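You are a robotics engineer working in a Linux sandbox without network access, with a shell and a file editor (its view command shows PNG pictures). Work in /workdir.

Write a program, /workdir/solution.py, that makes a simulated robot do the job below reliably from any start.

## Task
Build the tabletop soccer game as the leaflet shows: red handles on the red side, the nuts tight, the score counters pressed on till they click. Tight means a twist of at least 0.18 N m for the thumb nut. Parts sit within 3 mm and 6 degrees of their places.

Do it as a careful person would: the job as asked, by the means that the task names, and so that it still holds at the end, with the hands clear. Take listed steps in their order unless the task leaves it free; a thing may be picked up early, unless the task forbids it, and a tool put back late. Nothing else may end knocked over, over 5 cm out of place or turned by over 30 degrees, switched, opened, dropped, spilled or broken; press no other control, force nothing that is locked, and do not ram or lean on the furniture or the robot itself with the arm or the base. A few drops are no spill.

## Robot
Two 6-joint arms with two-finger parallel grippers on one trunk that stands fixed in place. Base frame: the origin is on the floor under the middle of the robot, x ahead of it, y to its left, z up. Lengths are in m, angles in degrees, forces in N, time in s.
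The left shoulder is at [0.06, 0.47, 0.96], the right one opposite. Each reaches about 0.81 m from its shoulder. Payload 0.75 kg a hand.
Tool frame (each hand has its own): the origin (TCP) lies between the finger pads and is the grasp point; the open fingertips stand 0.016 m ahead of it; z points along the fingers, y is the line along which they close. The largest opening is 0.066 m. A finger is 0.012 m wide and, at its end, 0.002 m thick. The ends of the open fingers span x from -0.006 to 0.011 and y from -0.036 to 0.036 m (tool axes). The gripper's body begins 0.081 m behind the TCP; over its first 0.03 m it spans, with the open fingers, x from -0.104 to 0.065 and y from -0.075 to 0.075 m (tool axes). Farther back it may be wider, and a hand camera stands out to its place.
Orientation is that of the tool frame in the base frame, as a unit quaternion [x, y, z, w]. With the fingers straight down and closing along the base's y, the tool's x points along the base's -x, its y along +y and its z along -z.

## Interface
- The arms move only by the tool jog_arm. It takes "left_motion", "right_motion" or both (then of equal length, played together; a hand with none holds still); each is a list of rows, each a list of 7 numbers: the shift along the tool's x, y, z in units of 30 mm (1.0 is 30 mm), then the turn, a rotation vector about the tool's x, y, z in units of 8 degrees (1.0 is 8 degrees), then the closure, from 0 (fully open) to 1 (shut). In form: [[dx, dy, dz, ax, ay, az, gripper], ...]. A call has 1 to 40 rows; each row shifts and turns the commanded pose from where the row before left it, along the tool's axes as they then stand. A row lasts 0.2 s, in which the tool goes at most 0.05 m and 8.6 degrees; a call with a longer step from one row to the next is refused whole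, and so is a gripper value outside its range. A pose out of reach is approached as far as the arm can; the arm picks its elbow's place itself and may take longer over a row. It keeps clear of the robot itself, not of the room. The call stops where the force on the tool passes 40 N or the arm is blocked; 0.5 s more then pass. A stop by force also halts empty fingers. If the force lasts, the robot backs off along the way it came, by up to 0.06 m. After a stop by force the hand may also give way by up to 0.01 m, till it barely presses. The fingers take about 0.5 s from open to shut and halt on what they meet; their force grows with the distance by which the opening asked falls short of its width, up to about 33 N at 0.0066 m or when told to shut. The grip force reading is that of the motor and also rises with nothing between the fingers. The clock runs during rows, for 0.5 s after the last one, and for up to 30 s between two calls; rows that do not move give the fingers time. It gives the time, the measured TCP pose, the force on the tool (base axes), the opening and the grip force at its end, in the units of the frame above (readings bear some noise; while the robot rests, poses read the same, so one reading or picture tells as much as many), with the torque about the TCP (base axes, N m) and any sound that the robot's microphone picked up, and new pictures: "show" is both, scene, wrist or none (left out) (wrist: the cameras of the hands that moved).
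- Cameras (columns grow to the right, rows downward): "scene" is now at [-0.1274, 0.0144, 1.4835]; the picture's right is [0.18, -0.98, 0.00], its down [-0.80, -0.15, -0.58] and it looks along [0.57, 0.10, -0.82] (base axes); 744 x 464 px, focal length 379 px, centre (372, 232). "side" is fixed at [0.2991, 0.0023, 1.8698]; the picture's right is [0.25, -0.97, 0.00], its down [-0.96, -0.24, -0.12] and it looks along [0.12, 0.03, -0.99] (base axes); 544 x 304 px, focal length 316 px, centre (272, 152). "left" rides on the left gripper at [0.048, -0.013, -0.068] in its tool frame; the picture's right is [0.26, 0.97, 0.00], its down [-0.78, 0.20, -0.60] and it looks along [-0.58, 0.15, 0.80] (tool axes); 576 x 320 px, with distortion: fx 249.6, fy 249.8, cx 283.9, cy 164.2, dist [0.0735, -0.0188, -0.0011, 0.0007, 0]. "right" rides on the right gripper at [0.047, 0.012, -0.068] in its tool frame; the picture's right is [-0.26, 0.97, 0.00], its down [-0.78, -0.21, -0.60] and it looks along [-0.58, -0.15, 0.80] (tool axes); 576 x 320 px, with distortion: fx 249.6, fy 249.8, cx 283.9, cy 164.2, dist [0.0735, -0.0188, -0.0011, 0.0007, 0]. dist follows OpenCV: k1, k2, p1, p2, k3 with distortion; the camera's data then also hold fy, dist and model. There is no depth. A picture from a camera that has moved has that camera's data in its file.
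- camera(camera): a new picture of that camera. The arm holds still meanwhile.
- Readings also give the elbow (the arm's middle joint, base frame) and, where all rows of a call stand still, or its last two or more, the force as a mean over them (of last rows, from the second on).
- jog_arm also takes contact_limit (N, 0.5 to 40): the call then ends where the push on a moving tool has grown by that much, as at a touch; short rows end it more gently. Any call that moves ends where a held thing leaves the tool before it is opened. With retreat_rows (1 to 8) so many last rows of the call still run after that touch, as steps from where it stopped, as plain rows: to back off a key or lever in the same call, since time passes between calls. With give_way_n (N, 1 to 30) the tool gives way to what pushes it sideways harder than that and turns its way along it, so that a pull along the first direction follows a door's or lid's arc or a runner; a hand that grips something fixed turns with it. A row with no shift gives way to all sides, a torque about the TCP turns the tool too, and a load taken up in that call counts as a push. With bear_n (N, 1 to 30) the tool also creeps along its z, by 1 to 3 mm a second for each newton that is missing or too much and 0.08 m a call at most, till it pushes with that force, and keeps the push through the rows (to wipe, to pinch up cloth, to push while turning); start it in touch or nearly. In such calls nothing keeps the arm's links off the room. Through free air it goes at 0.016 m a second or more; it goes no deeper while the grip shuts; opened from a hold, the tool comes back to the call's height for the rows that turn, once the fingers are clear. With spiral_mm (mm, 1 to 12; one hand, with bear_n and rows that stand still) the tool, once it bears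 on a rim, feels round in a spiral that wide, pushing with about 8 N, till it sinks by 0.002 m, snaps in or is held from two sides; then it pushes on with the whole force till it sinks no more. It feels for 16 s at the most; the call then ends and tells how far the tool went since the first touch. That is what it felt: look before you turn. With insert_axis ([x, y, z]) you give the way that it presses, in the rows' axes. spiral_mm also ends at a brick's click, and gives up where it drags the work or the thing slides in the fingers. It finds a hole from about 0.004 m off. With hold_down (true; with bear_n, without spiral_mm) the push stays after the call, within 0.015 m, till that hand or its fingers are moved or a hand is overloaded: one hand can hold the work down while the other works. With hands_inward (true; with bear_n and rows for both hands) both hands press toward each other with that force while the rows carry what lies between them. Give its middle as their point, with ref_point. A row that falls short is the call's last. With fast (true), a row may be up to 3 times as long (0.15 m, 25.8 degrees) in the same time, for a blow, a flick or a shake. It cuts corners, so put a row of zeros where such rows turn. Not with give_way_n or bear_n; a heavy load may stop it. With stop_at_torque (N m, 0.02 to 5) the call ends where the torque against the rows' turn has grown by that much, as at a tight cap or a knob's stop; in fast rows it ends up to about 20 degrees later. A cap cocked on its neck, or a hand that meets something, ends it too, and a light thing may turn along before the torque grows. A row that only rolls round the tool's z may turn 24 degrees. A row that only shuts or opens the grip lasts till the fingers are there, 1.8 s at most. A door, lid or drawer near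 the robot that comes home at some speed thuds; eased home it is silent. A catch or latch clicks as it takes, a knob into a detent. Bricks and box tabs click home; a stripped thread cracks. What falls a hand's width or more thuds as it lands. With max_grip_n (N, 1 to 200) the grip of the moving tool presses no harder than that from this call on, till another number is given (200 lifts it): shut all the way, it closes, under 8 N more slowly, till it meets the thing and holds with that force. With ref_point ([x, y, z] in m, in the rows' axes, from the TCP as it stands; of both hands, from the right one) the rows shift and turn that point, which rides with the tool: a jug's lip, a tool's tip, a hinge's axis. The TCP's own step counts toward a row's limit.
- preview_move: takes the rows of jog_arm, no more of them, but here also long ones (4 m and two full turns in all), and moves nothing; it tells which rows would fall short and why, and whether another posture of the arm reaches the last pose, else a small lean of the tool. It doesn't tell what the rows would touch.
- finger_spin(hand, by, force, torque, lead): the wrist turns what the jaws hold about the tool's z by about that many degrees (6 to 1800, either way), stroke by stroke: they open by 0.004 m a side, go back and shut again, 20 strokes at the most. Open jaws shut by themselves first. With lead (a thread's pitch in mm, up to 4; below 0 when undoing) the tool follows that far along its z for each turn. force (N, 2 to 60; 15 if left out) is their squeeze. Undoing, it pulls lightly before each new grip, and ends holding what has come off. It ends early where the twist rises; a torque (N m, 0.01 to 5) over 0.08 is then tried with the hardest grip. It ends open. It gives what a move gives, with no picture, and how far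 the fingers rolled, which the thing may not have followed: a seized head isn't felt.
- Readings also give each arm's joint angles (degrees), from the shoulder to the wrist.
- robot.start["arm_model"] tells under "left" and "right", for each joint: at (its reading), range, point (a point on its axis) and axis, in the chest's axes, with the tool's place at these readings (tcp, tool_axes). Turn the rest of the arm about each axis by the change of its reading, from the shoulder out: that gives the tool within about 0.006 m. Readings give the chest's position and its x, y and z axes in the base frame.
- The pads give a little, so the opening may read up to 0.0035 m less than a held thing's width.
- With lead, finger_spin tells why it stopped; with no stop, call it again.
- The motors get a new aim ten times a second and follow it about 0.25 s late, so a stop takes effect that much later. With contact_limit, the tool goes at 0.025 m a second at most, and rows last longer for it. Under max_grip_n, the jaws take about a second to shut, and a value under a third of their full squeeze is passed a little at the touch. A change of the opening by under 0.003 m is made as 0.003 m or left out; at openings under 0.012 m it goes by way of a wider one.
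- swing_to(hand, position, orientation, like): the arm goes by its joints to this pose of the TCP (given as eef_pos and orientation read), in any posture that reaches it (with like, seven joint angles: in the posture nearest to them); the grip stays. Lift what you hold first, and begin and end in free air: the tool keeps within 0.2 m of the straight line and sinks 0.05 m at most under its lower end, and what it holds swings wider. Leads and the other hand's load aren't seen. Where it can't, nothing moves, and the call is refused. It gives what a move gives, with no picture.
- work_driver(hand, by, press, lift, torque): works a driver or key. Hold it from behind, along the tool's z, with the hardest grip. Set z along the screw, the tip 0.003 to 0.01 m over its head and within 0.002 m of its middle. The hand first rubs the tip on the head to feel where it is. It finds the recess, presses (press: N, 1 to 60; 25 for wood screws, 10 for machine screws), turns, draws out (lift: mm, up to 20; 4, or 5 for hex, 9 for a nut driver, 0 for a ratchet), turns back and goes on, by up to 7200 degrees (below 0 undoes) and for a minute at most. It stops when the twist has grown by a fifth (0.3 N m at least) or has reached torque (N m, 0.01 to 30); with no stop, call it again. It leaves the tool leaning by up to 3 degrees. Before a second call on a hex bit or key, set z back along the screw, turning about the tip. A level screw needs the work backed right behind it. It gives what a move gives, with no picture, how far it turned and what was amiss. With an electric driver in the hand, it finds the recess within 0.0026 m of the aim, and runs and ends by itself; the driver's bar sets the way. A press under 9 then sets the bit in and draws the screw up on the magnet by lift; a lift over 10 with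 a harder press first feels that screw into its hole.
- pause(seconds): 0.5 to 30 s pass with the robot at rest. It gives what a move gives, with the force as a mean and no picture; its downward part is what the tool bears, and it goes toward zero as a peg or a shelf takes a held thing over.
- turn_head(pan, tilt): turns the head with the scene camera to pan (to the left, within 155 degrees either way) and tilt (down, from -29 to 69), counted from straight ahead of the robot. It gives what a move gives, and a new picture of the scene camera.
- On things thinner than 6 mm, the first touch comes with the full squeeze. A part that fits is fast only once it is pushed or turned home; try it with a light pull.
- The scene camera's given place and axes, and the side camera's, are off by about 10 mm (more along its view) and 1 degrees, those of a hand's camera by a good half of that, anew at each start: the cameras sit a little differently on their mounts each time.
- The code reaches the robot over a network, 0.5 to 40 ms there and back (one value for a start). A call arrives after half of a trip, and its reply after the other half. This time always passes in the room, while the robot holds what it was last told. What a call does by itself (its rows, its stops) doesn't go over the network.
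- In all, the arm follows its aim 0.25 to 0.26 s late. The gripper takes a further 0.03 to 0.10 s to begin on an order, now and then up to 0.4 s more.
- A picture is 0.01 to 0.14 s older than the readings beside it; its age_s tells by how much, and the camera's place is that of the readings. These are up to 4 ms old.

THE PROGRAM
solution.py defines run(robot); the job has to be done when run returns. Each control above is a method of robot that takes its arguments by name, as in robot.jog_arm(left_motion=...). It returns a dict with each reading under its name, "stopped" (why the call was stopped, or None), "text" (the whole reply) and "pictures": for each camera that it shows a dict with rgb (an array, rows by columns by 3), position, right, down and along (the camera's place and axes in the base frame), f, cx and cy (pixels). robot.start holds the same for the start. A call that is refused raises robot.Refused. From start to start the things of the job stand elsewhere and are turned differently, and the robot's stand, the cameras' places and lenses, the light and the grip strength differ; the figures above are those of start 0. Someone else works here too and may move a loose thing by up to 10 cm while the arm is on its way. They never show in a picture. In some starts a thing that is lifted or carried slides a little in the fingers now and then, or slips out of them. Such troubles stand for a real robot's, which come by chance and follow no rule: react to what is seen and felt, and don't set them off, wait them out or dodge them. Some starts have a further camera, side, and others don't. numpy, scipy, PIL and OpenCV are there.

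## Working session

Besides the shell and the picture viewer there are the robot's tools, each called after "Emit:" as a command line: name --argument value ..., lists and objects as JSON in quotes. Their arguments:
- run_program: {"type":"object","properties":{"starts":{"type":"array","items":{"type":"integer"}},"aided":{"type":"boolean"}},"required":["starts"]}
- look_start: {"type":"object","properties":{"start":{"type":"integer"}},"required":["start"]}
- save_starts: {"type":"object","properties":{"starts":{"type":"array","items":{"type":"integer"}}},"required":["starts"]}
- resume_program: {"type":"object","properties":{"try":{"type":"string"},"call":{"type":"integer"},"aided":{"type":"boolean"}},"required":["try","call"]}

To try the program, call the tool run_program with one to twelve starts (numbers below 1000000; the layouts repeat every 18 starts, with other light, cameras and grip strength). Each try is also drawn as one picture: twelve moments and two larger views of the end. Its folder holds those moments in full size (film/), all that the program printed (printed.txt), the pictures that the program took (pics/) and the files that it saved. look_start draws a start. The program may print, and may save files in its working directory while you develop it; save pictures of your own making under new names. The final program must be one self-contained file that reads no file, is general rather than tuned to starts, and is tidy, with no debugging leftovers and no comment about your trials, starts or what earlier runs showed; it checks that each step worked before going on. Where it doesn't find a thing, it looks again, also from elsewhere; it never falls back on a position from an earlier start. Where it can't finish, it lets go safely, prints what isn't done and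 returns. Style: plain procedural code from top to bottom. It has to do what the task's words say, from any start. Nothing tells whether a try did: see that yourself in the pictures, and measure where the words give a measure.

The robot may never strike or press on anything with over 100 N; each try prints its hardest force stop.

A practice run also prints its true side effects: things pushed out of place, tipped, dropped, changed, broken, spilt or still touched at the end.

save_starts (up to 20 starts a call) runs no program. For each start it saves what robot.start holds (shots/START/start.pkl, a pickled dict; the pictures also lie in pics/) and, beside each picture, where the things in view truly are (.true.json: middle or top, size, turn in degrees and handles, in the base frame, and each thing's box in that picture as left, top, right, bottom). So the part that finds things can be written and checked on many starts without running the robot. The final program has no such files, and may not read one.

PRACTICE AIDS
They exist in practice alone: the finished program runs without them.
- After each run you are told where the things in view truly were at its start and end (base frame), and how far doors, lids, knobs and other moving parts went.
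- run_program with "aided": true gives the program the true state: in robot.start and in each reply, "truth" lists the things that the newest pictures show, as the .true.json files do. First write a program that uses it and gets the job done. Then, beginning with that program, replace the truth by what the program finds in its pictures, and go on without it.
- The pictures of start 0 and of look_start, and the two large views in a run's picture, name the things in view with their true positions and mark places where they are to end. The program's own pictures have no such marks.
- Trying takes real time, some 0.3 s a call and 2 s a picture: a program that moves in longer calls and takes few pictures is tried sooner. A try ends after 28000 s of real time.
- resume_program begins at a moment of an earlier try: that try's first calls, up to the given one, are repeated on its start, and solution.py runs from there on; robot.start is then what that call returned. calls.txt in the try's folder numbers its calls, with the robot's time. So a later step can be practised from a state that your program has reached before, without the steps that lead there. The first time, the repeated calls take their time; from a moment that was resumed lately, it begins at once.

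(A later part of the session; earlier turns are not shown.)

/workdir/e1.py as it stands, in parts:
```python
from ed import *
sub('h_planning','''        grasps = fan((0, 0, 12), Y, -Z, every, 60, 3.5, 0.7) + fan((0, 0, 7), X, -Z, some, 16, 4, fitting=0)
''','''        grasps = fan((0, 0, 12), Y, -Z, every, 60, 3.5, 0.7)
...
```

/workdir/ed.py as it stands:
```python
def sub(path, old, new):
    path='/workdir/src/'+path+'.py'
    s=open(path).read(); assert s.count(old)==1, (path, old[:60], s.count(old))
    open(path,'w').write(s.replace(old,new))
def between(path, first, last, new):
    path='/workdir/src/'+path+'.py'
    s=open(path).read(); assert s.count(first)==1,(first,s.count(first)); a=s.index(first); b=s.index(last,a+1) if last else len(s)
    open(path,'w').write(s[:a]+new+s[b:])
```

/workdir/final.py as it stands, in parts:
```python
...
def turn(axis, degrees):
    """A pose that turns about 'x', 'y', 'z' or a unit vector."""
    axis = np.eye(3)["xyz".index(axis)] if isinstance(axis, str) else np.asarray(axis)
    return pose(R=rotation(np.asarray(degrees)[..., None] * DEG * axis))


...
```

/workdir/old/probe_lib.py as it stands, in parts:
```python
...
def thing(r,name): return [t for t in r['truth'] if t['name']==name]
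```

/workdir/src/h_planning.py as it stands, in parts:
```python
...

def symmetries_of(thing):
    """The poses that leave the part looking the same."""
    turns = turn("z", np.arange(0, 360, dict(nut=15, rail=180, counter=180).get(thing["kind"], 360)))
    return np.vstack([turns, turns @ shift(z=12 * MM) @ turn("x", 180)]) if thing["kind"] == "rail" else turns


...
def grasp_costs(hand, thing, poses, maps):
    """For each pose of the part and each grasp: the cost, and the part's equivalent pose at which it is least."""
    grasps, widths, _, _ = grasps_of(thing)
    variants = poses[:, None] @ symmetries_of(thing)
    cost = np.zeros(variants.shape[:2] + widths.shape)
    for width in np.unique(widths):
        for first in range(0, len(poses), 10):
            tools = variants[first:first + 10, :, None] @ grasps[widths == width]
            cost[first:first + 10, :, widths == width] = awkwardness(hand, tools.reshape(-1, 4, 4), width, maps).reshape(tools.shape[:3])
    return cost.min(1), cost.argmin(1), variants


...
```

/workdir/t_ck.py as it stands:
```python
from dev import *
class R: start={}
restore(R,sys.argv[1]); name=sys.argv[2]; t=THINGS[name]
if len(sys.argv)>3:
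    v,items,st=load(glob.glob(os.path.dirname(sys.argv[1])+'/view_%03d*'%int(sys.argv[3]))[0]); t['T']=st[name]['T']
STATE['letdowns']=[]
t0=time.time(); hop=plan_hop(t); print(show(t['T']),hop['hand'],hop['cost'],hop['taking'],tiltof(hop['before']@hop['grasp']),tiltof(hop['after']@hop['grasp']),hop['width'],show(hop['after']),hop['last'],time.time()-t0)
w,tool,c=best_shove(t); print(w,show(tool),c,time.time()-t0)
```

```bash
cd /workdir; python - <<'E'
from ed import *
sub('h_planning','''def symmetries_of(thing):
    """The poses that leave the part looking the same."""
    turns = turn("z", np.arange(0, 360, dict(nut=15, rail=180, counter=180).get(thing["kind"], 360)))''','''def symmetries_of(thing, spin=15):
    """The poses that leave the part looking the same; for a nut, one every `spin` degrees."""
    turns = turn("z", np.arange(0, 360, dict(nut=spin, rail=180, counter=180).get(thing["kind"], 360)))''')
sub('h_planning','''    variants = poses[:, None] @ symmetries_of(thing)
''','''    variants = poses[:, None] @ symmetries_of(thing, 5 if len(poses) == 1 else 15)
''')
E
for f in runs/039_*/log.txt runs/04[2-4]_*/log.txt; do grep -H -n -i "left the\|slipped\|thud" $f | cut -c1-210; done | head -60
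```

```text
runs/039_start0/log.txt:354:   [623 jog_arm] ['stopped in row 6 (right hand): the held thing left the tool; the commanded pose is now the measured one']
runs/039_start0/log.txt:356:rail 2: the arm was stopped: stopped in row 6 (right hand): the held thing left the tool; the commanded pose is now the measured one
runs/039_start0/log.txt:556:   [1259 jog_arm] ['stopped in row 1 (right hand): the held thing left the tool; the commanded pose is now the measured one']
runs/039_start0/log.txt:558:nut 2: the arm was stopped: stopped in row 1 (right hand): the held thing left the tool; the commanded pose is now the measured one
runs/039_start11/log.txt:227:   [393 jog_arm] ['stopped in row 6 (left hand): the held thing left the tool; the commanded pose is now the measured one']
runs/039_start11/log.txt:229:blue striker rod: the arm was stopped: stopped in row 6 (left hand): the held thing left the tool; the commanded pose is now the measured one
runs/039_start12/log.txt:1098:   [2374 jog_arm] ['heard: pop, thud']
runs/039_start13/log.txt:291:   [481 jog_arm] ['stopped in row 9 (right hand): the held thing left the tool; the commanded pose is now the measured one']
runs/039_start13/log.txt:293:rail 1: the arm was stopped: stopped in row 9 (right hand): the held thing left the tool; the commanded pose is now the measured one
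runs/039_start17/log.txt:289:   [455 jog_arm] ['stopped in row 5 (right hand): the held thing left the tool; the commanded pose is now the measured one']
runs/039_start17/log.txt:291:rail 2: the arm was stopped: stopped in row 5 (right hand): the held thing left the tool; the commanded pose is now the measured one
runs/039_start2/log.txt:168:   [336 jog_arm] ['stopped in row 4 (left hand): the held thing left the tool; the commanded pose is now the measured one']
runs/039_start2/log.txt:170:red keeper rod: the arm was stopped: stopped in row 4 (left hand): the held thing left the tool; the commanded pose is now the measured one
runs/039_start6/log.txt:733:   [1843 jog_arm] ['heard: thud']
runs/042_start37/log.txt:308:   [515 jog_arm] ['stopped in row 16 (right hand): the held thing left the tool; the commanded pose is now the measured one']
runs/042_start37/log.txt:310:rail 1: the arm was stopped: stopped in row 16 (right hand): the held thing left the tool; the commanded pose is now the measured one
runs/042_start37/log.txt:677:   [1875 jog_arm] ['stopped in row 15 (right hand): the held thing left the tool; the commanded pose is now the measured one']
runs/042_start37/log.txt:679:blue counter: the arm was stopped: stopped in row 15 (right hand): the held thing left the tool; the commanded pose is now the measured one
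runs/042_start40/log.txt:477:   [1172 jog_arm] ['heard: thud']
runs/042_start47/log.txt:77:   [142 jog_arm] ['stopped in row 1 (right hand): the held thing left the tool; the commanded pose is now the measured one']
runs/042_start47/log.txt:79:box: the arm was stopped: stopped in row 1 (right hand): the held thing left the tool; the commanded pose is now the measured one
runs/042_start52/log.txt:55:   [106 jog_arm] ['stopped in row 1 (left hand): the held thing left the tool; the commanded pose is now the measured one']
runs/042_start52/log.txt:57:box: the arm was stopped: stopped in row 1 (left hand): the held thing left the tool; the commanded pose is now the measured one
runs/043_start55/log.txt:152:   [337 jog_arm] ['stopped in row 10 (left hand): the held thing left the tool; the commanded pose is now the measured one']
runs/043_start55/log.txt:154:red goal: the arm was stopped: stopped in row 10 (left hand): the held thing left the tool; the commanded pose is now the measured one
runs/043_start55/log.txt:324:   [602 jog_arm] ['stopped in row 18 (right hand): the held thing left the tool; the commanded pose is now the measured one']
runs/043_start55/log.txt:326:rail 1: the arm was stopped: stopped in row 18 (right hand): the held thing left the tool; the commanded pose is now the measured one
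runs/043_start55/log.txt:348:   [646 jog_arm] ['heard: thud']
runs/043_start59/log.txt:578:   [1470 jog_arm] ['stopped in row 1 (left hand): the held thing left the tool; the commanded pose is now the measured one']
runs/043_start59/log.txt:580:nut 4: the arm was stopped: stopped in row 1 (left hand): the held thing left the tool; the commanded pose is now the measured one
runs/043_start60/log.txt:512:  in hand 1.08 [-0.3  0.   0.6  0.4 -0.1  0.2] v164nut 1: it has slipped in the fingers
runs/043_start61/log.txt:234:   [437 jog_arm] ['stopped in row 4 (left hand): the held thing left the tool; the commanded pose is now the measured one']
runs/043_start61/log.txt:236:red striker rod: the arm was stopped: stopped in row 4 (left hand): the held thing left the tool; the commanded pose is now the measured one
runs/043_start66/log.txt:81:   [169 jog_arm] ['stopped in row 1 (left hand): the held thing left the tool; the commanded pose is now the measured one']
runs/043_start66/log.txt:83:box: the arm was stopped: stopped in row 1 (left hand): the held thing left the tool; the commanded pose is now the measured one
runs/043_start66/log.txt:157:   [362 jog_arm] ['stopped in row 9 (left hand): the held thing left the tool; the commanded pose is now the measured one']
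runs/043_start66/log.txt:159:blue goal: the arm was stopped: stopped in row 9 (left hand): the held thing left the tool; the commanded pose is now the measured one
runs/044_start76/log.txt:327:   [581 jog_arm] ['stopped in row 5 (right hand): the held thing left the tool; the commanded pose is now the measured one']
runs/044_start76/log.txt:329:rail 2: the arm was stopped: stopped in row 5 (right hand): the held thing left the tool; the commanded pose is now the measured one
runs/044_start76/log.txt:372:   [658 jog_arm] ['stopped in row 6 (right hand): the held thing left the tool; the commanded pose is now the measured one']
runs/044_start76/log.txt:374:rail 1: the arm was stopped: stopped in row 6 (right hand): the held thing left the tool; the commanded pose is now the measured one
runs/044_start85/log.txt:301:   [563 jog_arm] ['stopped in row 8 (right hand): the held thing left the tool; the commanded pose is now the measured one']
runs/044_start85/log.txt:303:rail 2: the arm was stopped: stopped in row 8 (right hand): the held thing left the tool; the commanded pose is now the measured one
runs/044_start86/log.txt:142:   [320 jog_arm] ['stopped in row 5 (left hand): the held thing left the tool; the commanded pose is now the measured one']
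runs/044_start86/log.txt:144:blue keeper rod: the arm was stopped: stopped in row 5 (left hand): the held thing left the tool; the commanded pose is now the measured one
```

```bash
cd /workdir; n=$(grep -n "plan red counter" runs/043_start63/log.txt | head -1 | cut -d: -f1); tail -n +$n runs/043_start63/log.txt | grep -v "^ v\|settle\|feel\|way round" | cut -c1-170 | head -90
```

```text
plan red counter right 14.7 0.1 12 0 w60 (406.6 -113.0 756.3 yaw -32.7 tilt 90.0) False
  hover 1.2 [ 1.4  0.3 -0.7  1.2 -0.2 -0.1]
  lower [-0.7 -0.8  0.6]
  down [-0.7 -0.8  0.6 -0.1  0.1 -0.2] [-0.4, -2.2, 2.7]
  shut 0.0592 [-2.3, -3.3, 5.3]
  lower [ 1.3  1.4 -0.1]
  set down
   TRUE 2510 red score counter [ 0.4  -0.11  0.76] 154.0 90 moved 38
look red counter 1.34 (408.6 -111.9 755.9 yaw 64.9 tilt 89.4)
    seen box 1.6 (410.1 129.7 740.5 yaw -93.7 tilt 0.1) [ 1. -1.  0.]
look box 1.6 (410.1 129.7 740.5 yaw -93.7 tilt 0.1)
seating red counter: across 402.3 above -78.3
plan red counter right 9.2 0.0 49 40 w60 (414.2 -222.3 748.4 yaw 176.3 tilt 0.0) False
  hover 1.09 [ 1.7 -0.6 -0.9  1.7 -1.2 -0.1]
  lower [-0.3 -1.3 -0.2]
  down [-0.3 -1.3 -0.2 -0.2 -0.   0. ] [-3.0, -4.1, 3.5]
  shut 0.0592 [-2.0, -3.8, 2.7]
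  lower [ 0.7  0.  -1.1]
  set down
   TRUE 2562 red score counter [ 0.42 -0.23  0.76] 176.0 0 moved 114
look red counter 1.37 (416.1 -221.7 748.0 yaw 176.3 tilt 0.8)
    seen box 1.64 (410.3 129.6 739.9 yaw -93.7 tilt 0.2) [ 0. -0. -0.]
look box 1.64 (410.3 129.6 739.9 yaw -93.7 tilt 0.2)
seating red counter: across 511.4 above -65.8
plan red counter right 4.6 0.0 40 40 w16 (487.7 70.5 820.0 yaw 176.3 tilt 0.0) False
  hover 1.19 [ 0.3 -0.8  0.6  1.2 -0.6  0. ]
  down [-1.4 -0.4  0.1 -0.3  0.3 -0.4] [-1.8, -1.0, 0.6]
  shut 0.0148 [-3.5, -0.3, -0.1]
  lower [-0.8  1.4 -0.2]
  set down
   TRUE 2601 red score counter [0.49 0.07 0.83] 177.0 0 moved 219
look red counter 1.27 (488.2 72.9 818.6 yaw 177.1 tilt 1.1)
    seen box 1.61 (410.3 129.9 740.2 yaw -93.7 tilt 0.1) [0. 0. 0.]
look box 1.61 (410.3 129.9 740.2 yaw -93.7 tilt 0.1)
seating red counter: across 222.5 above 4.9
plan red counter left 0.1 0.0 9 10 w16 (419.7 273.5 814.0 yaw -93.7 tilt 0.0) True
  hover 1.2 [-0.7 -1.   0.2 -4.   0.4 -0.1]
  down [-0.4 -0.1  1.2 -0.1 -0.1  0.1] [3.5, -1.9, -0.4]
  shut 0.0148 [8.5, -6.7, 2.1]
  in hand 1.09 [ 1.5  0.4 -0.9 -0.7  2.5  0.1] v275  box 1.57 [-2.5  0.8 -5.8 -0.1  1.  -0.8]
  goal 1.82 [-1.7  0.6  0.  -0.  -0.1  0.4]
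  in hand 1.04 [-0.1  0.1  0.  -0.4 -0.1 -0.2] v277  box 1.13 [-11.8  -0.3   1.6   0.5   0.2  -0.4]
  goal 1.59 [ 0.2  1.6  1.4  0.  -0.   0.6]
  in hand 1.06 [-1.7 -0.2  1.4  0.3 -1.4 -0.7] v279  box 0.89 [-0.2 -0.9 -0.1 -0.  -0.  -0.1]
red counter: the box isn't where it was
  in hand 0.96 [ 0.7 -0.  -0.8 -0.3 -0.8  0.1] v281   TRUE 2645 blue striker rod [0.44 0.16 0.79] 86.0 11 moved 4
   TRUE 2647 red keeper rod [0.41 0.23 0.79] -94.0 11 moved 5
   [2647 jog_arm] ['stopped in row 5 (left hand): the force on the tool passed its limit at 40 N (the readings are from after the ']
['left_eef_pos: [0.3894, 0.1842, 0.7785]', 'left_ft_force: [-0.6, 0.2, -0.5]']
red counter: the arm was stopped: stopped in row 5 (left hand): the force on the tool passed its limit at 40 N (the readings are from after the stop); the commanded pose 
   TRUE 2650 red score counter [0.39 0.19 0.77] 84.0 3 moved 175
   TRUE 2651 soccer game box [0.42 0.12 0.78] -94.0 0 moved 5
   TRUE 2651 red striker rod [0.4  0.1  0.79] -94.0 11 moved 4
   TRUE 2651 red goal [0.43 0.27 0.79] -94.0 0 moved 5
   TRUE 2651 top rail [0.34 0.13 0.81] 86.0 0 moved 4
   TRUE 2651 red score counter [0.39 0.19 0.76] 84.0 0 moved 7
   TRUE 2652 red keeper rod [0.41 0.22 0.79] -94.0 7 moved 6
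   TRUE 2652 thumb nut [ 0.49 -0.01  0.83] -92.0 0 moved 5
    seen red counter 1.12 (380.1 194.9 747.8 yaw 84.5 tilt 1.5) [2. 1. 0.]
look red counter 1.12 (380.1 194.9 747.8 yaw 84.5 tilt 1.5)
    seen box 1.29 (409.6 127.0 740.2 yaw -93.8 tilt 0.1) [13. -3.  4.]
seating red counter: across 85.8 above -66.7
plan red counter left 13.6 13.0 1 0 w16 (419.0 270.7 814.0 yaw 86.2 tilt 0.0) True
  shove [0.87 0.5  0.  ] 20.033850788794766
  hover 1.32 [-1.2 -0.7 -1.3 -0.8 -1.5 -0. ]
   TRUE 2671 red keeper rod [0.41 0.23 0.79] -94.0 55 moved 7
  down [ 3.2 -2.6 14.6 -1.  -0.9  0.5] [-7.3, 6.2, 18.7]
red counter: the fingers don't get down beside it
   TRUE 2675 top rail [0.5  0.12 0.81] 86.0 0 moved 4
look red counter 1.36 (378.9 194.3 748.7 yaw -95.9 tilt 0.4)
    seen box 1.77 (408.9 126.7 740.1 yaw -94.0 tilt 0.3) [-1. -0.  0.]
seating red counter: across 86.9 above -64.8
plan red counter left 13.3 13.1 0 0 w16 (418.8 270.3 814.0 yaw 86.0 tilt 0.0) True
  shove [-0. -1.  0.] 17.95037106671495
  hover 1.27 [-0.6 -0.4 -1.4 -0.7  0.  -0.1]
   TRUE 2694 red keeper rod [0.41 0.23 0.79] -94.0 80 moved 5
   TRUE 2694 thumb nut [0.33 0.   0.83] -9.0 0 moved 4
  down [ 3.4 -2.5 14.9 -0.8 -0.9  0.4] [-11.5, 10.0, 15.3]
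red counter: the fingers don't get down beside it
   TRUE 2698 blue striker rod [0.44 0.15 0.79] 87.0 7 moved 4
   TRUE 2698 blue goal [ 0.41 -0.02  0.79] 86.0 0 moved 4
look red counter 1.31 (378.4 193.7 748.8 yaw -96.1 tilt 0.2)
    seen box 1.76 (408.4 126.3 740.3 yaw -94.0 tilt 0.3) [-0. -0.  0.]
seating red counter: across 87.0 above -64.9
plan red counter left 13.3 13.0 0 0 w16 (418.5 269.9 814.0 yaw 86.0 tilt 0.0) True
  shove [-0. -1.  0.] 18.278196327735127
  hover 1.25 [-0.3  0.3 -1.3 -0.4 -0.1  0.2]
  down [ 2.3 -2.9 14.7 -0.7 -0.8  0.3] [-7.4, 8.1, 23.3]
red counter: the fingers don't get down beside it
   TRUE 2720 blue keeper rod [0.43 0.03 0.79] 87.0 11 moved 4
```

```bash
cd /workdir; cat m_0.py mk.sh sum.sh; sh mk.sh m_0.py; time python t_fake.py 5 2>&1 | tail -5; python t_ck.py runs/042_start49/ck_nut_4.pkl "nut 3"; python t_ck.py runs/043_start67/ck_nut_3.pkl "nut 4"; df -h /workdir | tail -1; du -sh runs
```

```text
cat src/*.py probe2.py ${1:-main.py} > solution.py
r=$1; shift
for s in "$@"; do echo "--- $s: $(grep checkpoint runs/${r}_start$s/log.txt | awk '{printf "%s@%d(%d) ", $3,$7,$5}')"; grep -E "^[a-z0-9 ]+: |built|Not fitted" runs/${r}_start$s/log.txt | grep -v "^seating" | cut -c1-110 | uniq -c; done
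==  red_striker_rod 1789 2384 cpu 52
look blue striker rod 1.8 (365.0 182.0 796.0 yaw 90.0 tilt 0.0)
seating blue striker rod: across 0.0 above 0.0
==  blue_striker_rod 1792 2389 cpu 52
['box', 'board', 'rack'] 203
(694.2 -120.9 742.9 yaw 82.4 tilt 44.5) right 12.625874083428783 3.774026904679981 42 20 0.027 (511.6 -149.4 761.2 yaw 58.5 tilt 90.0) False 1.904893159866333
[1. 0. 0.] (674.2 -115.7 761.0 yaw 180.0 tilt 180.0) inf 2.0039079189300537
(694.0 -117.6 745.4 yaw 97.3 tilt 46.3) right 11.728140636317253 3.74584877597673 46 10 0.027 (448.2 -167.8 764.1 yaw 49.7 tilt 90.0) False 2.194385051727295
[1. 0. 0.] (673.9 -112.1 761.0 yaw 180.0 tilt 180.0) inf 2.283400535583496
/dev/vda        252G  9.9G   72G  13% /
8.4G	runs
real	0m40.054s
user	0m51.611s
sys	0m0.436s
```

Emit:
run_program --starts '[123,126,127,129,130,131,134,135,137,139,141,143]' --aided true

```text
start 123: the program ran to its end; ended at 3490 s after 2339 calls; force stops 0; side effects: none; picture: runs/047_start123/film.png
truly, at the start (base frame, m): soccer game box middle [0.487, -0.002, 0.784], turned -168.0 degrees; red keeper rod middle [0.469, 0.339, 0.787], turned -99.0 degrees; blue striker rod middle [0.486, 0.444, 0.787], turned -99.0 degrees; red striker rod middle [0.415, 0.252, 0.753], turned 85.0 degrees; blue keeper rod middle [0.477, 0.39, 0.787], turned -99.0 degrees; red goal middle [0.621, -0.299, 0.783], turned -82.0 degrees; top rail middle [0.485, -0.348, 0.762], turned 0.0 degrees; blue goal middle [0.485, -0.266, 0.783], turned 43.0 degrees; top rail middle [0.485, -0.402, 0.762], turned 0.0 degrees; red score counter middle [0.317, -0.238, 0.755], turned -160.0 degrees; thumb nut middle [0.641, -0.203, 0.755], turned 36.0 degrees; thumb nut middle [0.56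, -0.197, 0.755], turned -90.0 degrees; blue score counter middle [0.374, -0.307, 0.756], turned 101.0 degrees; thumb nut middle [0.384, -0.176, 0.755], turned -166.0 degrees; thumb nut middle [0.404, -0.23, 0.755], turned 3.0 degrees; soccer parts board middle [0.485, -0.3, 0.748], turned -90.0 degrees
truly, at the end (base frame, m): soccer game box middle [0.379, 0.019, 0.784], turned -90.0 degrees; red keeper rod middle [0.358, 0.116, 0.785], turned -90.0 degrees; blue striker rod middle [0.4, 0.049, 0.785], turned 90.0 degrees; red striker rod middle [0.357, -0.011, 0.785], turned -91.0 degrees; blue keeper rod middle [0.398, -0.078, 0.785], turned 90.0 degrees; red goal middle [0.38, 0.163, 0.785], turned -91.0 degrees; top rail middle [0.298, 0.021, 0.814], turned 90.0 degrees; blue goal middle [0.378, -0.124, 0.785], turned 89.0 degrees; top rail middle [0.459, 0.018, 0.814], turned 90.0 degrees; red score counter middle [0.38, 0.163, 0.828], turned -90.0 degrees; thumb nut middle [0.299, 0.145, 0.827], turned 73.0 degrees; thumb nut middle [0.459, -0.106, 0.827], turned -1.0 degrees; blue score counter middle [0.378, -0.124, 0.828], turned -91.0 degrees; thumb nut middle [0.461, 0.144, 0.827], turned 35.0 degrees; thumb nut middle [0.297, -0.105, 0.827], turned -107.0 degrees; rod rack middle [0.476, 0.364, 0.772], turned -100.0 degrees

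start 126: the program ran to its end; ended at 4896 s after 3155 calls; force stops 0; side effects: none; picture: runs/047_start126/film.png
truly, at the start (base frame, m): soccer game box middle [0.532, 0.03, 0.784], turned 1.0 degrees; red keeper rod middle [0.502, 0.374, 0.787], turned -88.0 degrees; blue striker rod middle [0.499, 0.48, 0.787], turned -88.0 degrees; red striker rod middle [0.503, 0.318, 0.787], turned -88.0 degrees; blue keeper rod middle [0.501, 0.425, 0.787], turned -88.0 degrees; red goal middle [0.631, -0.212, 0.783], turned 84.0 degrees; top rail middle [0.532, -0.301, 0.762], turned 1.0 degrees; blue goal middle [0.525, -0.227, 0.783], turned -89.0 degrees; top rail middle [0.533, -0.355, 0.762], turned 1.0 degrees; red score counter middle [0.359, -0.136, 0.753], turned -179.0 degrees; thumb nut middle [0.704, -0.211, 0.751], turned -79.0 degrees; thumb nut middle [0.605, -0.149, 0.755], turned -89.0 degrees; blue score counter middle [0.411, -0.125, 0.756], turned 127.0 degrees; thumb nut middle [0.545, -0.15, 0.755], turned -89.0 degrees; thumb nut middle [0.478, -0.13, 0.755], turned 53.0 degrees; soccer parts board middle [0.532, -0.253, 0.748], turned -89.0 degrees
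truly, at the end (base frame, m): soccer game box middle [0.417, 0.058, 0.784], turned 88.0 degrees; red keeper rod middle [0.433, -0.036, 0.785], turned 88.0 degrees; blue striker rod middle [0.396, 0.028, 0.785], turned -92.0 degrees; red striker rod middle [0.436, 0.091, 0.785], turned 88.0 degrees; blue keeper rod middle [0.4, 0.155, 0.785], turned -92.0 degrees; red goal middle [0.413, -0.086, 0.785], turned 88.0 degrees; top rail middle [0.497, 0.055, 0.814], turned 88.0 degrees; blue goal middle [0.422, 0.202, 0.785], turned -92.0 degrees; top rail middle [0.337, 0.061, 0.814], turned 88.0 degrees; red score counter middle [0.413, -0.086, 0.828], turned -92.0 degrees; thumb nut middle [0.34, 0.185, 0.827], turned 76.0 degrees; thumb nut middle [0.502, 0.18, 0.827], turned 172.0 degrees; blue score counter middle [0.422, 0.202, 0.828], turned -92.0 degrees; thumb nut middle [0.493, -0.07, 0.827], turned -179.0 degrees; thumb nut middle [0.332, -0.065, 0.827], turned -40.0 degrees; rod rack middle [0.505, 0.4, 0.772], turned -88.0 degrees

start 127: the program ran to its end; ended at 3636 s after 2437 calls; force stops 0; side effects: none; picture: runs/047_start127/film.png
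truly, at the start (base frame, m): soccer game box middle [0.482, 0.033, 0.784], turned -90.0 degrees; red keeper rod middle [0.457, 0.32, 0.787], turned -86.0 degrees; blue striker rod middle [0.406, 0.467, 0.775], turned 96.0 degrees; red striker rod middle [0.46, 0.265, 0.787], turned -86.0 degrees; blue keeper rod middle [0.453, 0.371, 0.787], turned -86.0 degrees; red goal middle [0.606, -0.265, 0.783], turned 170.0 degrees; top rail middle [0.465, -0.353, 0.762], turned 177.0 degrees; blue goal middle [0.468, -0.272, 0.783], turned 22.0 degrees; top rail middle [0.485, -0.402, 0.762], turned 0.0 degrees; red score counter middle [0.333, -0.161, 0.753], turned 90.0 degrees; thumb nut middle [0.383, -0.281, 0.755], turned 178.0 degrees; thumb nut middle [0.56, -0.197, 0.755], turned -90.0 degrees; blue score counter middle [0.311, -0.283, 0.754], turned -157.0 degrees; thumb nut middle [0.39, -0.198, 0.755], turned -8.0 degrees; thumb nut middle [0.652, -0.117, 0.747], turned 164.0 degrees; soccer parts board middle [0.485, -0.3, 0.748], turned -90.0 degrees
truly, at the end (base frame, m): soccer game box middle [0.376, 0.012, 0.784], turned -91.0 degrees; red keeper rod middle [0.357, 0.106, 0.785], turned -91.0 degrees; blue striker rod middle [0.399, 0.046, 0.785], turned 88.0 degrees; red striker rod middle [0.356, -0.017, 0.785], turned -91.0 degrees; blue keeper rod middle [0.395, -0.085, 0.785], turned 89.0 degrees; red goal middle [0.38, 0.156, 0.785], turned -91.0 degrees; top rail middle [0.456, 0.011, 0.814], turned -91.0 degrees; blue goal middle [0.373, -0.132, 0.785], turned 89.0 degrees; top rail middle [0.295, 0.015, 0.814], turned 89.0 degrees; red score counter middle [0.38, 0.156, 0.828], turned -91.0 degrees; thumb nut middle [0.455, -0.114,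 0.827], turned -80.0 degrees; thumb nut middle [0.298, 0.139, 0.827], turned 10.0 degrees; blue score counter middle [0.373, -0.132, 0.828], turned -91.0 degrees; thumb nut middle [0.293, -0.111, 0.827], turned -47.0 degrees; thumb nut middle [0.46, 0.135, 0.827], turned 119.0 degrees; rod rack middle [0.459, 0.345, 0.772], turned -86.0 degrees

start 129: the program ran to its end; ended at 4975 s after 2986 calls; force stops 0; side effects: none; picture: runs/047_start129/film.png
truly, at the start (base frame, m): soccer game box middle [0.485, 0.032, 0.784], turned -4.0 degrees; red keeper rod middle [0.511, 0.349, 0.787], turned -83.0 degrees; blue striker rod middle [0.498, 0.454, 0.787], turned -83.0 degrees; red striker rod middle [0.517, 0.294, 0.787], turned -83.0 degrees; blue keeper rod middle [0.504, 0.4, 0.787], turned -83.0 degrees; red goal middle [0.593, -0.274, 0.783], turned -90.0 degrees; top rail middle [0.485, -0.348, 0.762], turned 0.0 degrees; blue goal middle [0.438, -0.259, 0.783], turned -99.0 degrees; top rail middle [0.52, -0.414, 0.762], turned -170.0 degrees; red score counter middle [0.363, -0.18, 0.756], turned 113.0 degrees; thumb nut middle [0.575, -0.178, 0.755], turned -173.0 degrees; thumb nut middle [0.659, -0.322, 0.751], turned -105.0 degrees; blue score counter middle [0.34, -0.254, 0.756], turned 135.0 degrees; thumb nut middle [0.495, -0.162, 0.752], turned 18.0 degrees; thumb nut middle [0.428, -0.176, 0.755], turned -114.0 degrees; soccer parts board middle [0.485, -0.3, 0.748], turned -90.0 degrees
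truly, at the end (base frame, m): soccer game box middle [0.394, 0.034, 0.784], turned 83.0 degrees; red keeper rod middle [0.402, -0.06, 0.785], turned 83.0 degrees; blue striker rod middle [0.369, 0.007, 0.785], turned -98.0 degrees; red striker rod middle [0.418, 0.061, 0.785], turned 82.0 degrees; blue keeper rod middle [0.388, 0.133, 0.785], turned -98.0 degrees; red goal middle [0.375, -0.109, 0.785], turned 82.0 degrees; top rail middle [0.474, 0.023, 0.814], turned 83.0 degrees; blue goal middle [0.413, 0.176, 0.785], turned -98.0 degrees; top rail middle [0.314, 0.046, 0.814], turned -98.0 degrees; red score counter middle [0.387, -0.083, 0.764], turned 93.0 degrees; thumb nut middle [0.297, -0.079, 0.827], turned -180.0 degrees; thumb nut middle [0.329, 0.169, 0.827], turned -101.0 degrees; blue score counter middle [0.413, 0.176, 0.828], turned -98.0 degrees; thumb nut middle [0.49, 0.148, 0.827], turned -116.0 degrees; thumb nut middle [0.458, -0.1, 0.827], turned -88.0 degrees; rod rack middle [0.511, 0.375, 0.772], turned -83.0 degrees

start 130: the program ran to its end; ended at 3368 s after 2278 calls; force stops 0; side effects: none; picture: runs/047_start130/film.png
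truly, at the start (base frame, m): soccer game box middle [0.525, 0.04, 0.784], turned -86.0 degrees; red keeper rod middle [0.469, 0.348, 0.787], turned -81.0 degrees; blue striker rod middle [0.452, 0.454, 0.787], turned -81.0 degrees; red striker rod middle [0.478, 0.294, 0.787], turned -81.0 degrees; blue keeper rod middle [0.461, 0.399, 0.787], turned -81.0 degrees; red goal middle [0.622, -0.265, 0.783], turned -59.0 degrees; top rail middle [0.48, -0.343, 0.762], turned 0.0 degrees; blue goal middle [0.492, -0.291, 0.783], turned -78.0 degrees; top rail middle [0.48, -0.397, 0.762], turned 0.0 degrees; red score counter middle [0.362, -0.169, 0.756], turned 27.0 degrees; thumb nut middle [0.613, -0.176, 0.755], turned 83.0 degrees; thumb nut middle [0.55, -0.174, 0.755], turned 85.0 degrees; blue score counter middle [0.361, -0.266, 0.762], turned -90.0 degrees; thumb nut middle [0.496, -0.192, 0.755], turned -90.0 degrees; thumb nut middle [0.436, -0.191, 0.755], turned -90.0 degrees; soccer parts board middle [0.48, -0.295, 0.748], turned -90.0 degrees
truly, at the end (base frame, m): soccer game box middle [0.369, 0.02, 0.784], turned -92.0 degrees; red keeper rod middle [0.352, 0.117, 0.785], turned -92.0 degrees; blue striker rod middle [0.39, 0.053, 0.785], turned 88.0 degrees; red striker rod middle [0.348, -0.009, 0.785], turned -91.0 degrees; blue keeper rod middle [0.387, -0.077, 0.785], turned 88.0 degrees; red goal middle [0.373, 0.164, 0.785], turned -92.0 degrees; top rail middle [0.289, 0.023, 0.814], turned 88.0 degrees; blue goal middle [0.366, -0.123, 0.785], turned 88.0 degrees; top rail middle [0.451, 0.018, 0.814], turned 88.0 degrees; red score counter middle [0.373, 0.164, 0.828], turned -92.0 degrees; thumb nut middle [0.454, 0.143, 0.827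], turned 30.0 degrees; thumb nut middle [0.292, 0.148, 0.827], turned 82.0 degrees; blue score counter middle [0.366, -0.123, 0.828], turned 89.0 degrees; thumb nut middle [0.284, -0.102, 0.827], turned 141.0 degrees; thumb nut middle [0.446, -0.107, 0.827], turned -30.0 degrees; rod rack middle [0.469, 0.374, 0.772], turned -81.0 degrees

start 131: the program ran to its end; ended at 3698 s after 2508 calls; force stops 0; side effects: none; picture: runs/047_start131/film.png
truly, at the start (base frame, m): soccer game box middle [0.45, 0.147, 0.784], turned -85.0 degrees; red keeper rod middle [0.402, 0.431, 0.787], turned -88.0 degrees; blue striker rod middle [0.398, 0.537, 0.787], turned -88.0 degrees; red striker rod middle [0.404, 0.375, 0.787], turned -88.0 degrees; blue keeper rod middle [0.4, 0.482, 0.787], turned -88.0 degrees; red goal middle [0.618, -0.179, 0.781], turned 84.0 degrees; top rail middle [0.435, -0.248, 0.762], turned 0.0 degrees; blue goal middle [0.429, -0.174, 0.783], turned -90.0 degrees; top rail middle [0.526, -0.323, 0.761], turned 165.0 degrees; red score counter middle [0.402, -0.213, 0.756], turned 66.0 degrees; thumb nut middle [0.586, -0.073, 0.755], turned 92.0 degrees; thumb nut middle [0.59, -0.124, 0.755], turned 159.0 degrees; blue score counter middle [0.298, -0.14, 0.756], turned -84.0 degrees; thumb nut middle [0.445, -0.127, 0.755], turned 2.0 degrees; thumb nut middle [0.52, -0.074, 0.755], turned 55.0 degrees; soccer parts board middle [0.435, -0.2, 0.748], turned -90.0 degrees
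truly, at the end (base frame, m): soccer game box middle [0.367, 0.138, 0.784], turned -92.0 degrees; red keeper rod middle [0.349, 0.236, 0.785], turned -92.0 degrees; blue striker rod middle [0.389, 0.167, 0.785], turned 88.0 degrees; red striker rod middle [0.346, 0.109, 0.785], turned -92.0 degrees; blue keeper rod middle [0.381, 0.041, 0.785], turned 88.0 degrees; red goal middle [0.373, 0.282, 0.785], turned -92.0 degrees; top rail middle [0.449, 0.136, 0.814], turned 88.0 degrees; blue goal middle [0.362, -0.005, 0.785], turned 88.0 degrees; top rail middle [0.287, 0.141, 0.814], turned -92.0 degrees; red score counter middle [0.373, 0.282, 0.828], turned 88.0 degrees; thumb nut middle [0.452, 0.26, 0.827], turned 117.0 degrees; thumb nut middle [0.29, 0.266, 0.827], turned 156.0 degrees; blue score counter middle [0.362, -0.005, 0.828], turned -92.0 degrees; thumb nut middle [0.281, 0.016, 0.827], turned -148.0 degrees; thumb nut middle [0.443, 0.011, 0.827], turned 54.0 degrees; rod rack middle [0.405, 0.457, 0.772], turned -88.0 degrees

start 134: the program ran to its end; ended at 3484 s after 2416 calls; force stops 0; side effects: none; picture: runs/047_start134/film.png
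truly, at the start (base frame, m): soccer game box middle [0.482, 0.022, 0.784], turned 154.0 degrees; red keeper rod middle [0.488, 0.336, 0.787], turned -91.0 degrees; blue striker rod middle [0.491, 0.442, 0.787], turned -91.0 degrees; red striker rod middle [0.487, 0.281, 0.787], turned -91.0 degrees; blue keeper rod middle [0.489, 0.387, 0.787], turned -91.0 degrees; red goal middle [0.593, -0.274, 0.783], turned -90.0 degrees; top rail middle [0.485, -0.348, 0.762], turned 0.0 degrees; blue goal middle [0.486, -0.267, 0.783], turned -171.0 degrees; top rail middle [0.515, -0.411, 0.762], turned 176.0 degrees; red score counter middle [0.365, -0.2, 0.762], turned -90.0 degrees; thumb nut middle [0.62, -0.197, 0.755], turned -90.0 degrees; thumb nut middle [0.311, -0.251, 0.749], turned -27.0 degrees; blue score counter middle [0.397, -0.237, 0.756], turned 80.0 degrees; thumb nut middle [0.448, -0.178, 0.755], turned 114.0 degrees; thumb nut middle [0.566, -0.225, 0.755], turned -18.0 degrees; soccer parts board middle [0.485, -0.3, 0.748], turned -90.0 degrees
truly, at the end (base frame, m): soccer game box middle [0.367, 0.037, 0.784], turned 89.0 degrees; red keeper rod middle [0.385, -0.057, 0.785], turned 89.0 degrees; blue striker rod middle [0.348, 0.007, 0.785], turned -91.0 degrees; red striker rod middle [0.388, 0.066, 0.785], turned 89.0 degrees; blue keeper rod middle [0.35, 0.134, 0.785], turned -91.0 degrees; red goal middle [0.365, -0.107, 0.785], turned 89.0 degrees; top rail middle [0.287, 0.038, 0.814], turned 89.0 degrees; blue goal middle [0.371, 0.181, 0.785], turned -91.0 degrees; top rail middle [0.448, 0.036, 0.814], turned -91.0 degrees; red score counter middle [0.365, -0.107, 0.828], turned -91.0 degrees; thumb nut middle [0.289, 0.163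, 0.827], turned -83.0 degrees; thumb nut middle [0.446, -0.09, 0.827], turned -154.0 degrees; blue score counter middle [0.371, 0.181, 0.828], turned -91.0 degrees; thumb nut middle [0.284, -0.086, 0.827], turned 120.0 degrees; thumb nut middle [0.451, 0.16, 0.827], turned -146.0 degrees; rod rack middle [0.492, 0.362, 0.772], turned -91.0 degrees

start 135: the program ran to its end; ended at 3783 s after 2599 calls; force stops 0; side effects: none; picture: runs/047_start135/film.png
truly, at the start (base frame, m): soccer game box middle [0.515, 0.13, 0.784], turned -96.0 degrees; red keeper rod middle [0.559, 0.434, 0.787], turned -81.0 degrees; blue striker rod middle [0.542, 0.539, 0.787], turned -81.0 degrees; red striker rod middle [0.567, 0.379, 0.787], turned -81.0 degrees; blue keeper rod middle [0.551, 0.485, 0.787], turned -81.0 degrees; red goal middle [0.66, -0.176, 0.783], turned 83.0 degrees; top rail middle [0.535, -0.248, 0.762], turned 0.0 degrees; blue goal middle [0.529, -0.174, 0.783], turned -90.0 degrees; top rail middle [0.553, -0.338, 0.757], turned 15.0 degrees; red score counter middle [0.364, -0.113, 0.754], turned 169.0 degrees; thumb nut middle [0.658, -0.076, 0.755], turned 40.0 degrees; thumb nut middle [0.61, -0.097, 0.755], turned -90.0 degrees; blue score counter middle [0.432, -0.146, 0.756], turned 43.0 degrees; thumb nut middle [0.55, -0.097, 0.755], turned -90.0 degrees; thumb nut middle [0.494, -0.086, 0.755], turned 5.0 degrees; soccer parts board middle [0.535, -0.2, 0.748], turned -90.0 degrees
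truly, at the end (base frame, m): soccer game box middle [0.415, 0.138, 0.784], turned -92.0 degrees; red keeper rod middle [0.398, 0.232, 0.785], turned -92.0 degrees; blue striker rod middle [0.436, 0.172, 0.785], turned 88.0 degrees; red striker rod middle [0.394, 0.109, 0.785], turned -92.0 degrees; blue keeper rod middle [0.431, 0.04, 0.785], turned 88.0 degrees; red goal middle [0.421, 0.282, 0.785], turned -92.0 degrees; top rail middle [0.335, 0.142, 0.814], turned 88.0 degrees; blue goal middle [0.41, -0.005, 0.785], turned 88.0 degrees; top rail middle [0.495, 0.135, 0.814], turned -92.0 degrees; red score counter middle [0.421, 0.282, 0.828], turned -92.0 degrees; thumb nut middle [0.5, 0.26, 0.827], turned -25.0 degrees; thumb nut middle [0.338, 0.266, 0.827], turned -109.0 degrees; blue score counter middle [0.41, -0.005, 0.828], turned -91.0 degrees; thumb nut middle [0.491, 0.011, 0.827], turned -124.0 degrees; thumb nut middle [0.329, 0.017, 0.827], turned 3.0 degrees; rod rack middle [0.558, 0.46, 0.772], turned -81.0 degrees

start 137: the program ran to its end; ended at 3518 s after 2350 calls; force stops 0; side effects: none; picture: runs/047_start137/film.png
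truly, at the start (base frame, m): soccer game box middle [0.469, 0.032, 0.784], turned -176.0 degrees; red keeper rod middle [0.512, 0.32, 0.787], turned -91.0 degrees; blue striker rod middle [0.513, 0.427, 0.787], turned -91.0 degrees; red striker rod middle [0.511, 0.265, 0.787], turned -91.0 degrees; blue keeper rod middle [0.512, 0.372, 0.787], turned -91.0 degrees; red goal middle [0.592, -0.268, 0.783], turned -89.0 degrees; top rail middle [0.595, -0.338, 0.76], turned 177.0 degrees; blue goal middle [0.478, -0.27, 0.783], turned -89.0 degrees; top rail middle [0.437, -0.419, 0.76], turned -9.0 degrees; red score counter middle [0.376, -0.167, 0.756], turned 109.0 degrees; thumb nut middle [0.618, -0.191, 0.755], turned -89.0 degrees; thumb nut middle [0.311, -0.188, 0.752], turned 81.0 degrees; blue score counter middle [0.363, -0.257, 0.756], turned -35.0 degrees; thumb nut middle [0.498, -0.193, 0.755], turned -89.0 degrees; thumb nut middle [0.56, -0.212, 0.755], turned 161.0 degrees; soccer parts board middle [0.485, -0.296, 0.748], turned -89.0 degrees
truly, at the end (base frame, m): soccer game box middle [0.367, 0.03, 0.784], turned -92.0 degrees; red keeper rod middle [0.35, 0.127, 0.785], turned -92.0 degrees; blue striker rod middle [0.389, 0.059, 0.785], turned 88.0 degrees; red striker rod middle [0.345, 0.001, 0.785], turned -92.0 degrees; blue keeper rod middle [0.383, -0.068, 0.785], turned 88.0 degrees; red goal middle [0.373, 0.174, 0.785], turned -92.0 degrees; top rail middle [0.285, 0.034, 0.814], turned -92.0 degrees; blue goal middle [0.362, -0.113, 0.785], turned 88.0 degrees; top rail middle [0.447, 0.028, 0.814], turned 88.0 degrees; red score counter middle [0.373, 0.174, 0.828], turned -92.0 degrees; thumb nut middle [0.291, 0.158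, 0.827], turned -48.0 degrees; thumb nut middle [0.453, 0.152, 0.827], turned -150.0 degrees; blue score counter middle [0.362, -0.113, 0.828], turned -92.0 degrees; thumb nut middle [0.282, -0.092, 0.827], turned 13.0 degrees; thumb nut middle [0.443, -0.098, 0.827], turned -134.0 degrees; rod rack middle [0.515, 0.346, 0.772], turned -91.0 degrees

start 139: the program ran to its end; ended at 3724 s after 2482 calls; force stops 0; side effects: none; picture: runs/047_start139/film.png
truly, at the start (base frame, m): soccer game box middle [0.533, 0.122, 0.784], turned -145.0 degrees; red keeper rod middle [0.498, 0.401, 0.787], turned -90.0 degrees; blue striker rod middle [0.497, 0.507, 0.787], turned -90.0 degrees; red striker rod middle [0.498, 0.345, 0.787], turned -90.0 degrees; blue keeper rod middle [0.498, 0.452, 0.787], turned -90.0 degrees; red goal middle [0.645, -0.206, 0.783], turned 35.0 degrees; top rail middle [0.472, -0.292, 0.762], turned -1.0 degrees; blue goal middle [0.529, -0.224, 0.783], turned -90.0 degrees; top rail middle [0.556, -0.357, 0.762], turned 4.0 degrees; red score counter middle [0.366, -0.145, 0.755], turned 163.0 degrees; thumb nut middle [0.693, -0.113, 0.752], turned 27.0 degrees; thumb nut middle [0.536, -0.155, 0.755], turned -14.0 degrees; blue score counter middle [0.415, -0.222, 0.762], turned -90.0 degrees; thumb nut middle [0.434, -0.185, 0.755], turned 7.0 degrees; thumb nut middle [0.641, -0.311, 0.755], turned 92.0 degrees; soccer parts board middle [0.535, -0.25, 0.748], turned -90.0 degrees
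truly, at the end (base frame, m): soccer game box middle [0.41, 0.068, 0.784], turned -92.0 degrees; red keeper rod middle [0.393, 0.165, 0.785], turned -92.0 degrees; blue striker rod middle [0.433, 0.097, 0.785], turned 88.0 degrees; red striker rod middle [0.389, 0.039, 0.785], turned -92.0 degrees; blue keeper rod middle [0.428, -0.03, 0.785], turned 88.0 degrees; red goal middle [0.416, 0.212, 0.785], turned -92.0 degrees; top rail middle [0.33, 0.071, 0.814], turned 88.0 degrees; blue goal middle [0.406, -0.076, 0.785], turned 88.0 degrees; top rail middle [0.492, 0.065, 0.814], turned 88.0 degrees; red score counter middle [0.416, 0.212, 0.828], turned 88.0 degrees; thumb nut middle [0.496, 0.19, 0.827], turned -103.0 degrees; thumb nut middle [0.487, -0.06, 0.827], turned -4.0 degrees; blue score counter middle [0.406, -0.076, 0.828], turned -92.0 degrees; thumb nut middle [0.325, -0.054, 0.827], turned -4.0 degrees; thumb nut middle [0.334, 0.196, 0.827], turned 151.0 degrees; rod rack middle [0.501, 0.427, 0.772], turned -90.0 degrees

start 141: the program ran to its end; ended at 3591 s after 2442 calls; force stops 0; side effects: none; picture: runs/047_start141/film.png
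truly, at the start (base frame, m): soccer game box middle [0.487, -0.002, 0.784], turned -168.0 degrees; red keeper rod middle [0.469, 0.339, 0.787], turned -99.0 degrees; blue striker rod middle [0.486, 0.445, 0.787], turned -99.0 degrees; red striker rod middle [0.415, 0.252, 0.753], turned 85.0 degrees; blue keeper rod middle [0.477, 0.39, 0.787], turned -99.0 degrees; red goal middle [0.621, -0.299, 0.783], turned -82.0 degrees; top rail middle [0.485, -0.348, 0.762], turned 0.0 degrees; blue goal middle [0.486, -0.266, 0.783], turned 43.0 degrees; top rail middle [0.485, -0.402, 0.762], turned 0.0 degrees; red score counter middle [0.317, -0.238, 0.755], turned -160.0 degrees; thumb nut middle [0.641, -0.203, 0.755], turned 37.0 degrees; thumb nut middle [0.56, -0.197, 0.755], turned -90.0 degrees; blue score counter middle [0.374, -0.307, 0.756], turned 101.0 degrees; thumb nut middle [0.384, -0.176, 0.755], turned -166.0 degrees; thumb nut middle [0.404, -0.23, 0.755], turned 3.0 degrees; soccer parts board middle [0.485, -0.3, 0.748], turned -90.0 degrees
truly, at the end (base frame, m): soccer game box middle [0.384, 0.028, 0.784], turned -90.0 degrees; red keeper rod middle [0.365, 0.125, 0.785], turned -91.0 degrees; blue striker rod middle [0.407, 0.058, 0.785], turned 90.0 degrees; red striker rod middle [0.363, -0.002, 0.785], turned -90.0 degrees; blue keeper rod middle [0.404, -0.069, 0.785], turned 89.0 degrees; red goal middle [0.384, 0.171, 0.785], turned -90.0 degrees; top rail middle [0.465, 0.028, 0.814], turned -90.0 degrees; blue goal middle [0.383, -0.116, 0.785], turned 90.0 degrees; top rail middle [0.303, 0.029, 0.814], turned -90.0 degrees; red score counter middle [0.384, 0.171, 0.828], turned -91.0 degrees; thumb nut middle [0.465, 0.153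, 0.827], turned -28.0 degrees; thumb nut middle [0.464, -0.097, 0.827], turned -124.0 degrees; blue score counter middle [0.383, -0.116, 0.828], turned -90.0 degrees; thumb nut middle [0.303, 0.153, 0.827], turned 138.0 degrees; thumb nut middle [0.302, -0.097, 0.827], turned -18.0 degrees; rod rack middle [0.476, 0.365, 0.772], turned -99.0 degrees

start 143: the program ran to its end; ended at 4010 s after 2576 calls; force stops 0; side effects: none; picture: runs/047_start143/film.png
truly, at the start (base frame, m): soccer game box middle [0.557, 0.076, 0.784], turned -91.0 degrees; red keeper rod middle [0.525, 0.378, 0.787], turned -98.0 degrees; blue striker rod middle [0.54, 0.484, 0.787], turned -98.0 degrees; red striker rod middle [0.517, 0.324, 0.787], turned -98.0 degrees; blue keeper rod middle [0.532, 0.429, 0.787], turned -98.0 degrees; red goal middle [0.614, -0.217, 0.783], turned -6.0 degrees; top rail middle [0.539, -0.298, 0.762], turned 2.0 degrees; blue goal middle [0.531, -0.224, 0.783], turned -88.0 degrees; top rail middle [0.585, -0.366, 0.762], turned 6.0 degrees; red score counter middle [0.417, -0.119, 0.754], turned 114.0 degrees; thumb nut middle [0.681, -0.25, 0.755], turned -132.0 degrees; thumb nut middle [0.678, -0.108, 0.752], turned 97.0 degrees; blue score counter middle [0.377, -0.258, 0.756], turned -177.0 degrees; thumb nut middle [0.697, -0.165, 0.755], turned -18.0 degrees; thumb nut middle [0.586, -0.141, 0.755], turned -4.0 degrees; rod rack middle [0.532, 0.403, 0.772], turned -98.0 degrees
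truly, at the end (base frame, m): soccer game box middle [0.411, 0.065, 0.784], turned -94.0 degrees; red keeper rod middle [0.398, 0.162, 0.785], turned -94.0 degrees; blue striker rod middle [0.433, 0.093, 0.785], turned 86.0 degrees; red striker rod middle [0.389, 0.036, 0.785], turned -94.0 degrees; blue keeper rod middle [0.424, -0.034, 0.785], turned 86.0 degrees; red goal middle [0.421, 0.208, 0.785], turned -94.0 degrees; top rail middle [0.331, 0.071, 0.814], turned 86.0 degrees; blue goal middle [0.401, -0.079, 0.785], turned 86.0 degrees; top rail middle [0.491, 0.059, 0.814], turned 86.0 degrees; red score counter middle [0.421, 0.208, 0.828], turned 86.0 degrees; thumb nut middle [0.482, -0.066, 0.827], turned 152.0 degrees; thumb nut middle [0.501, 0.183, 0.827], turned -26.0 degrees; blue score counter middle [0.401, -0.079, 0.828], turned -94.0 degrees; thumb nut middle [0.339, 0.195, 0.827], turned -30.0 degrees; thumb nut middle [0.321, -0.054, 0.827], turned -13.0 degrees; rod rack middle [0.532, 0.403, 0.772], turned -98.0 degrees
```

```bash
cd /workdir; sh sum.sh 047 123 126 127 129 130 131 134 135 137 139 141 143 | grep -v "^---.*XX" | cut -c1-130
```

```text
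--- 123: cal@144(57) stock@270(97) box@542(264) blue_goal@627(319) red_goal@789(415) red_keeper_rod@950(498) blue_keeper_rod@1039(
      1 red keeper rod: the arm was stopped: stopped in row 10 (left hand): the held thing left the tool; the commande
      1 The game is built.
--- 126: cal@143(58) stock@377(133) box@1040(530) red_goal@1133(590) blue_goal@1280(681) blue_keeper_rod@1357(722) red_keeper_rod@
      1 box: the fingers don't get down beside it
      9 nut 4: the fingers don't get down beside it
      1 nut 4: the fingers haven't closed on it
      1 nut 4: the arm was stopped: stopped in row 1 (right hand): the held thing left the tool; the commanded pose is
      1 The game is built.
--- 127: cal@154(58) stock@280(98) box@476(209) blue_goal@566(265) red_goal@729(360) red_keeper_rod@838(423) blue_keeper_rod@936(4
      1 The game is built.
--- 129: cal@146(58) stock@374(137) box@486(204) red_goal@574(260) blue_goal@799(386) blue_keeper_rod@902(437) red_keeper_rod@998(
      1 blue goal: the arm was stopped: stopped in row 15 (left hand): the held thing left the tool; the commanded pos
      1 rail 2: the arm was stopped: stopped in row 6 (right hand): the held thing left the tool; the commanded pose i
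      1 red counter: it isn't where it was
      2 red counter: it isn't to be seen
     18 red counter: no grasp reaches it
      1 Not fitted: red counter
--- 130: cal@147(57) stock@264(93) box@492(228) blue_goal@587(285) red_goal@740(384) red_keeper_rod@816(425) blue_keeper_rod@969(5
      1 blue keeper rod: the arm was stopped: stopped in row 4 (left hand): the held thing left the tool; the commande
      1 The game is built.
--- 131: cal@141(57) stock@262(93) box@377(160) blue_goal@484(223) red_goal@639(314) red_keeper_rod@713(354) blue_keeper_rod@807(3
      1 nut 2: it isn't where it was
      2 nut 2: the fingers haven't closed on it
      1 The game is built.
--- 134: cal@142(57) stock@262(93) box@374(162) red_goal@469(221) blue_goal@650(323) blue_keeper_rod@728(365) red_keeper_rod@829(4
      1 The game is built.
--- 135: cal@149(60) stock@284(104) box@391(171) blue_goal@490(230) red_goal@735(378) red_keeper_rod@818(425) blue_keeper_rod@916(
      1 The game is built.
--- 137: cal@147(57) stock@291(105) box@492(221) blue_goal@582(278) red_goal@729(366) red_keeper_rod@808(409) blue_keeper_rod@906(
      1 nut 2: it isn't where it was
      1 The game is built.
--- 139: cal@148(59) stock@314(115) box@440(185) blue_goal@542(243) red_goal@699(334) red_keeper_rod@788(381) blue_keeper_rod@883(
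      1 nut 2: it isn't where it was
      1 The game is built.
--- 141: cal@143(57) stock@271(97) box@481(232) blue_goal@570(285) red_goal@721(380) red_keeper_rod@795(419) blue_keeper_rod@902(4
      1 The game is built.
--- 143: cal@150(59) stock@539(196) box@735(315) blue_goal@833(373) red_goal@994(463) blue_keeper_rod@1088(509) red_keeper_rod@117
      1 nut 1: the arm was stopped: a row fell short
      1 The game is built.
```

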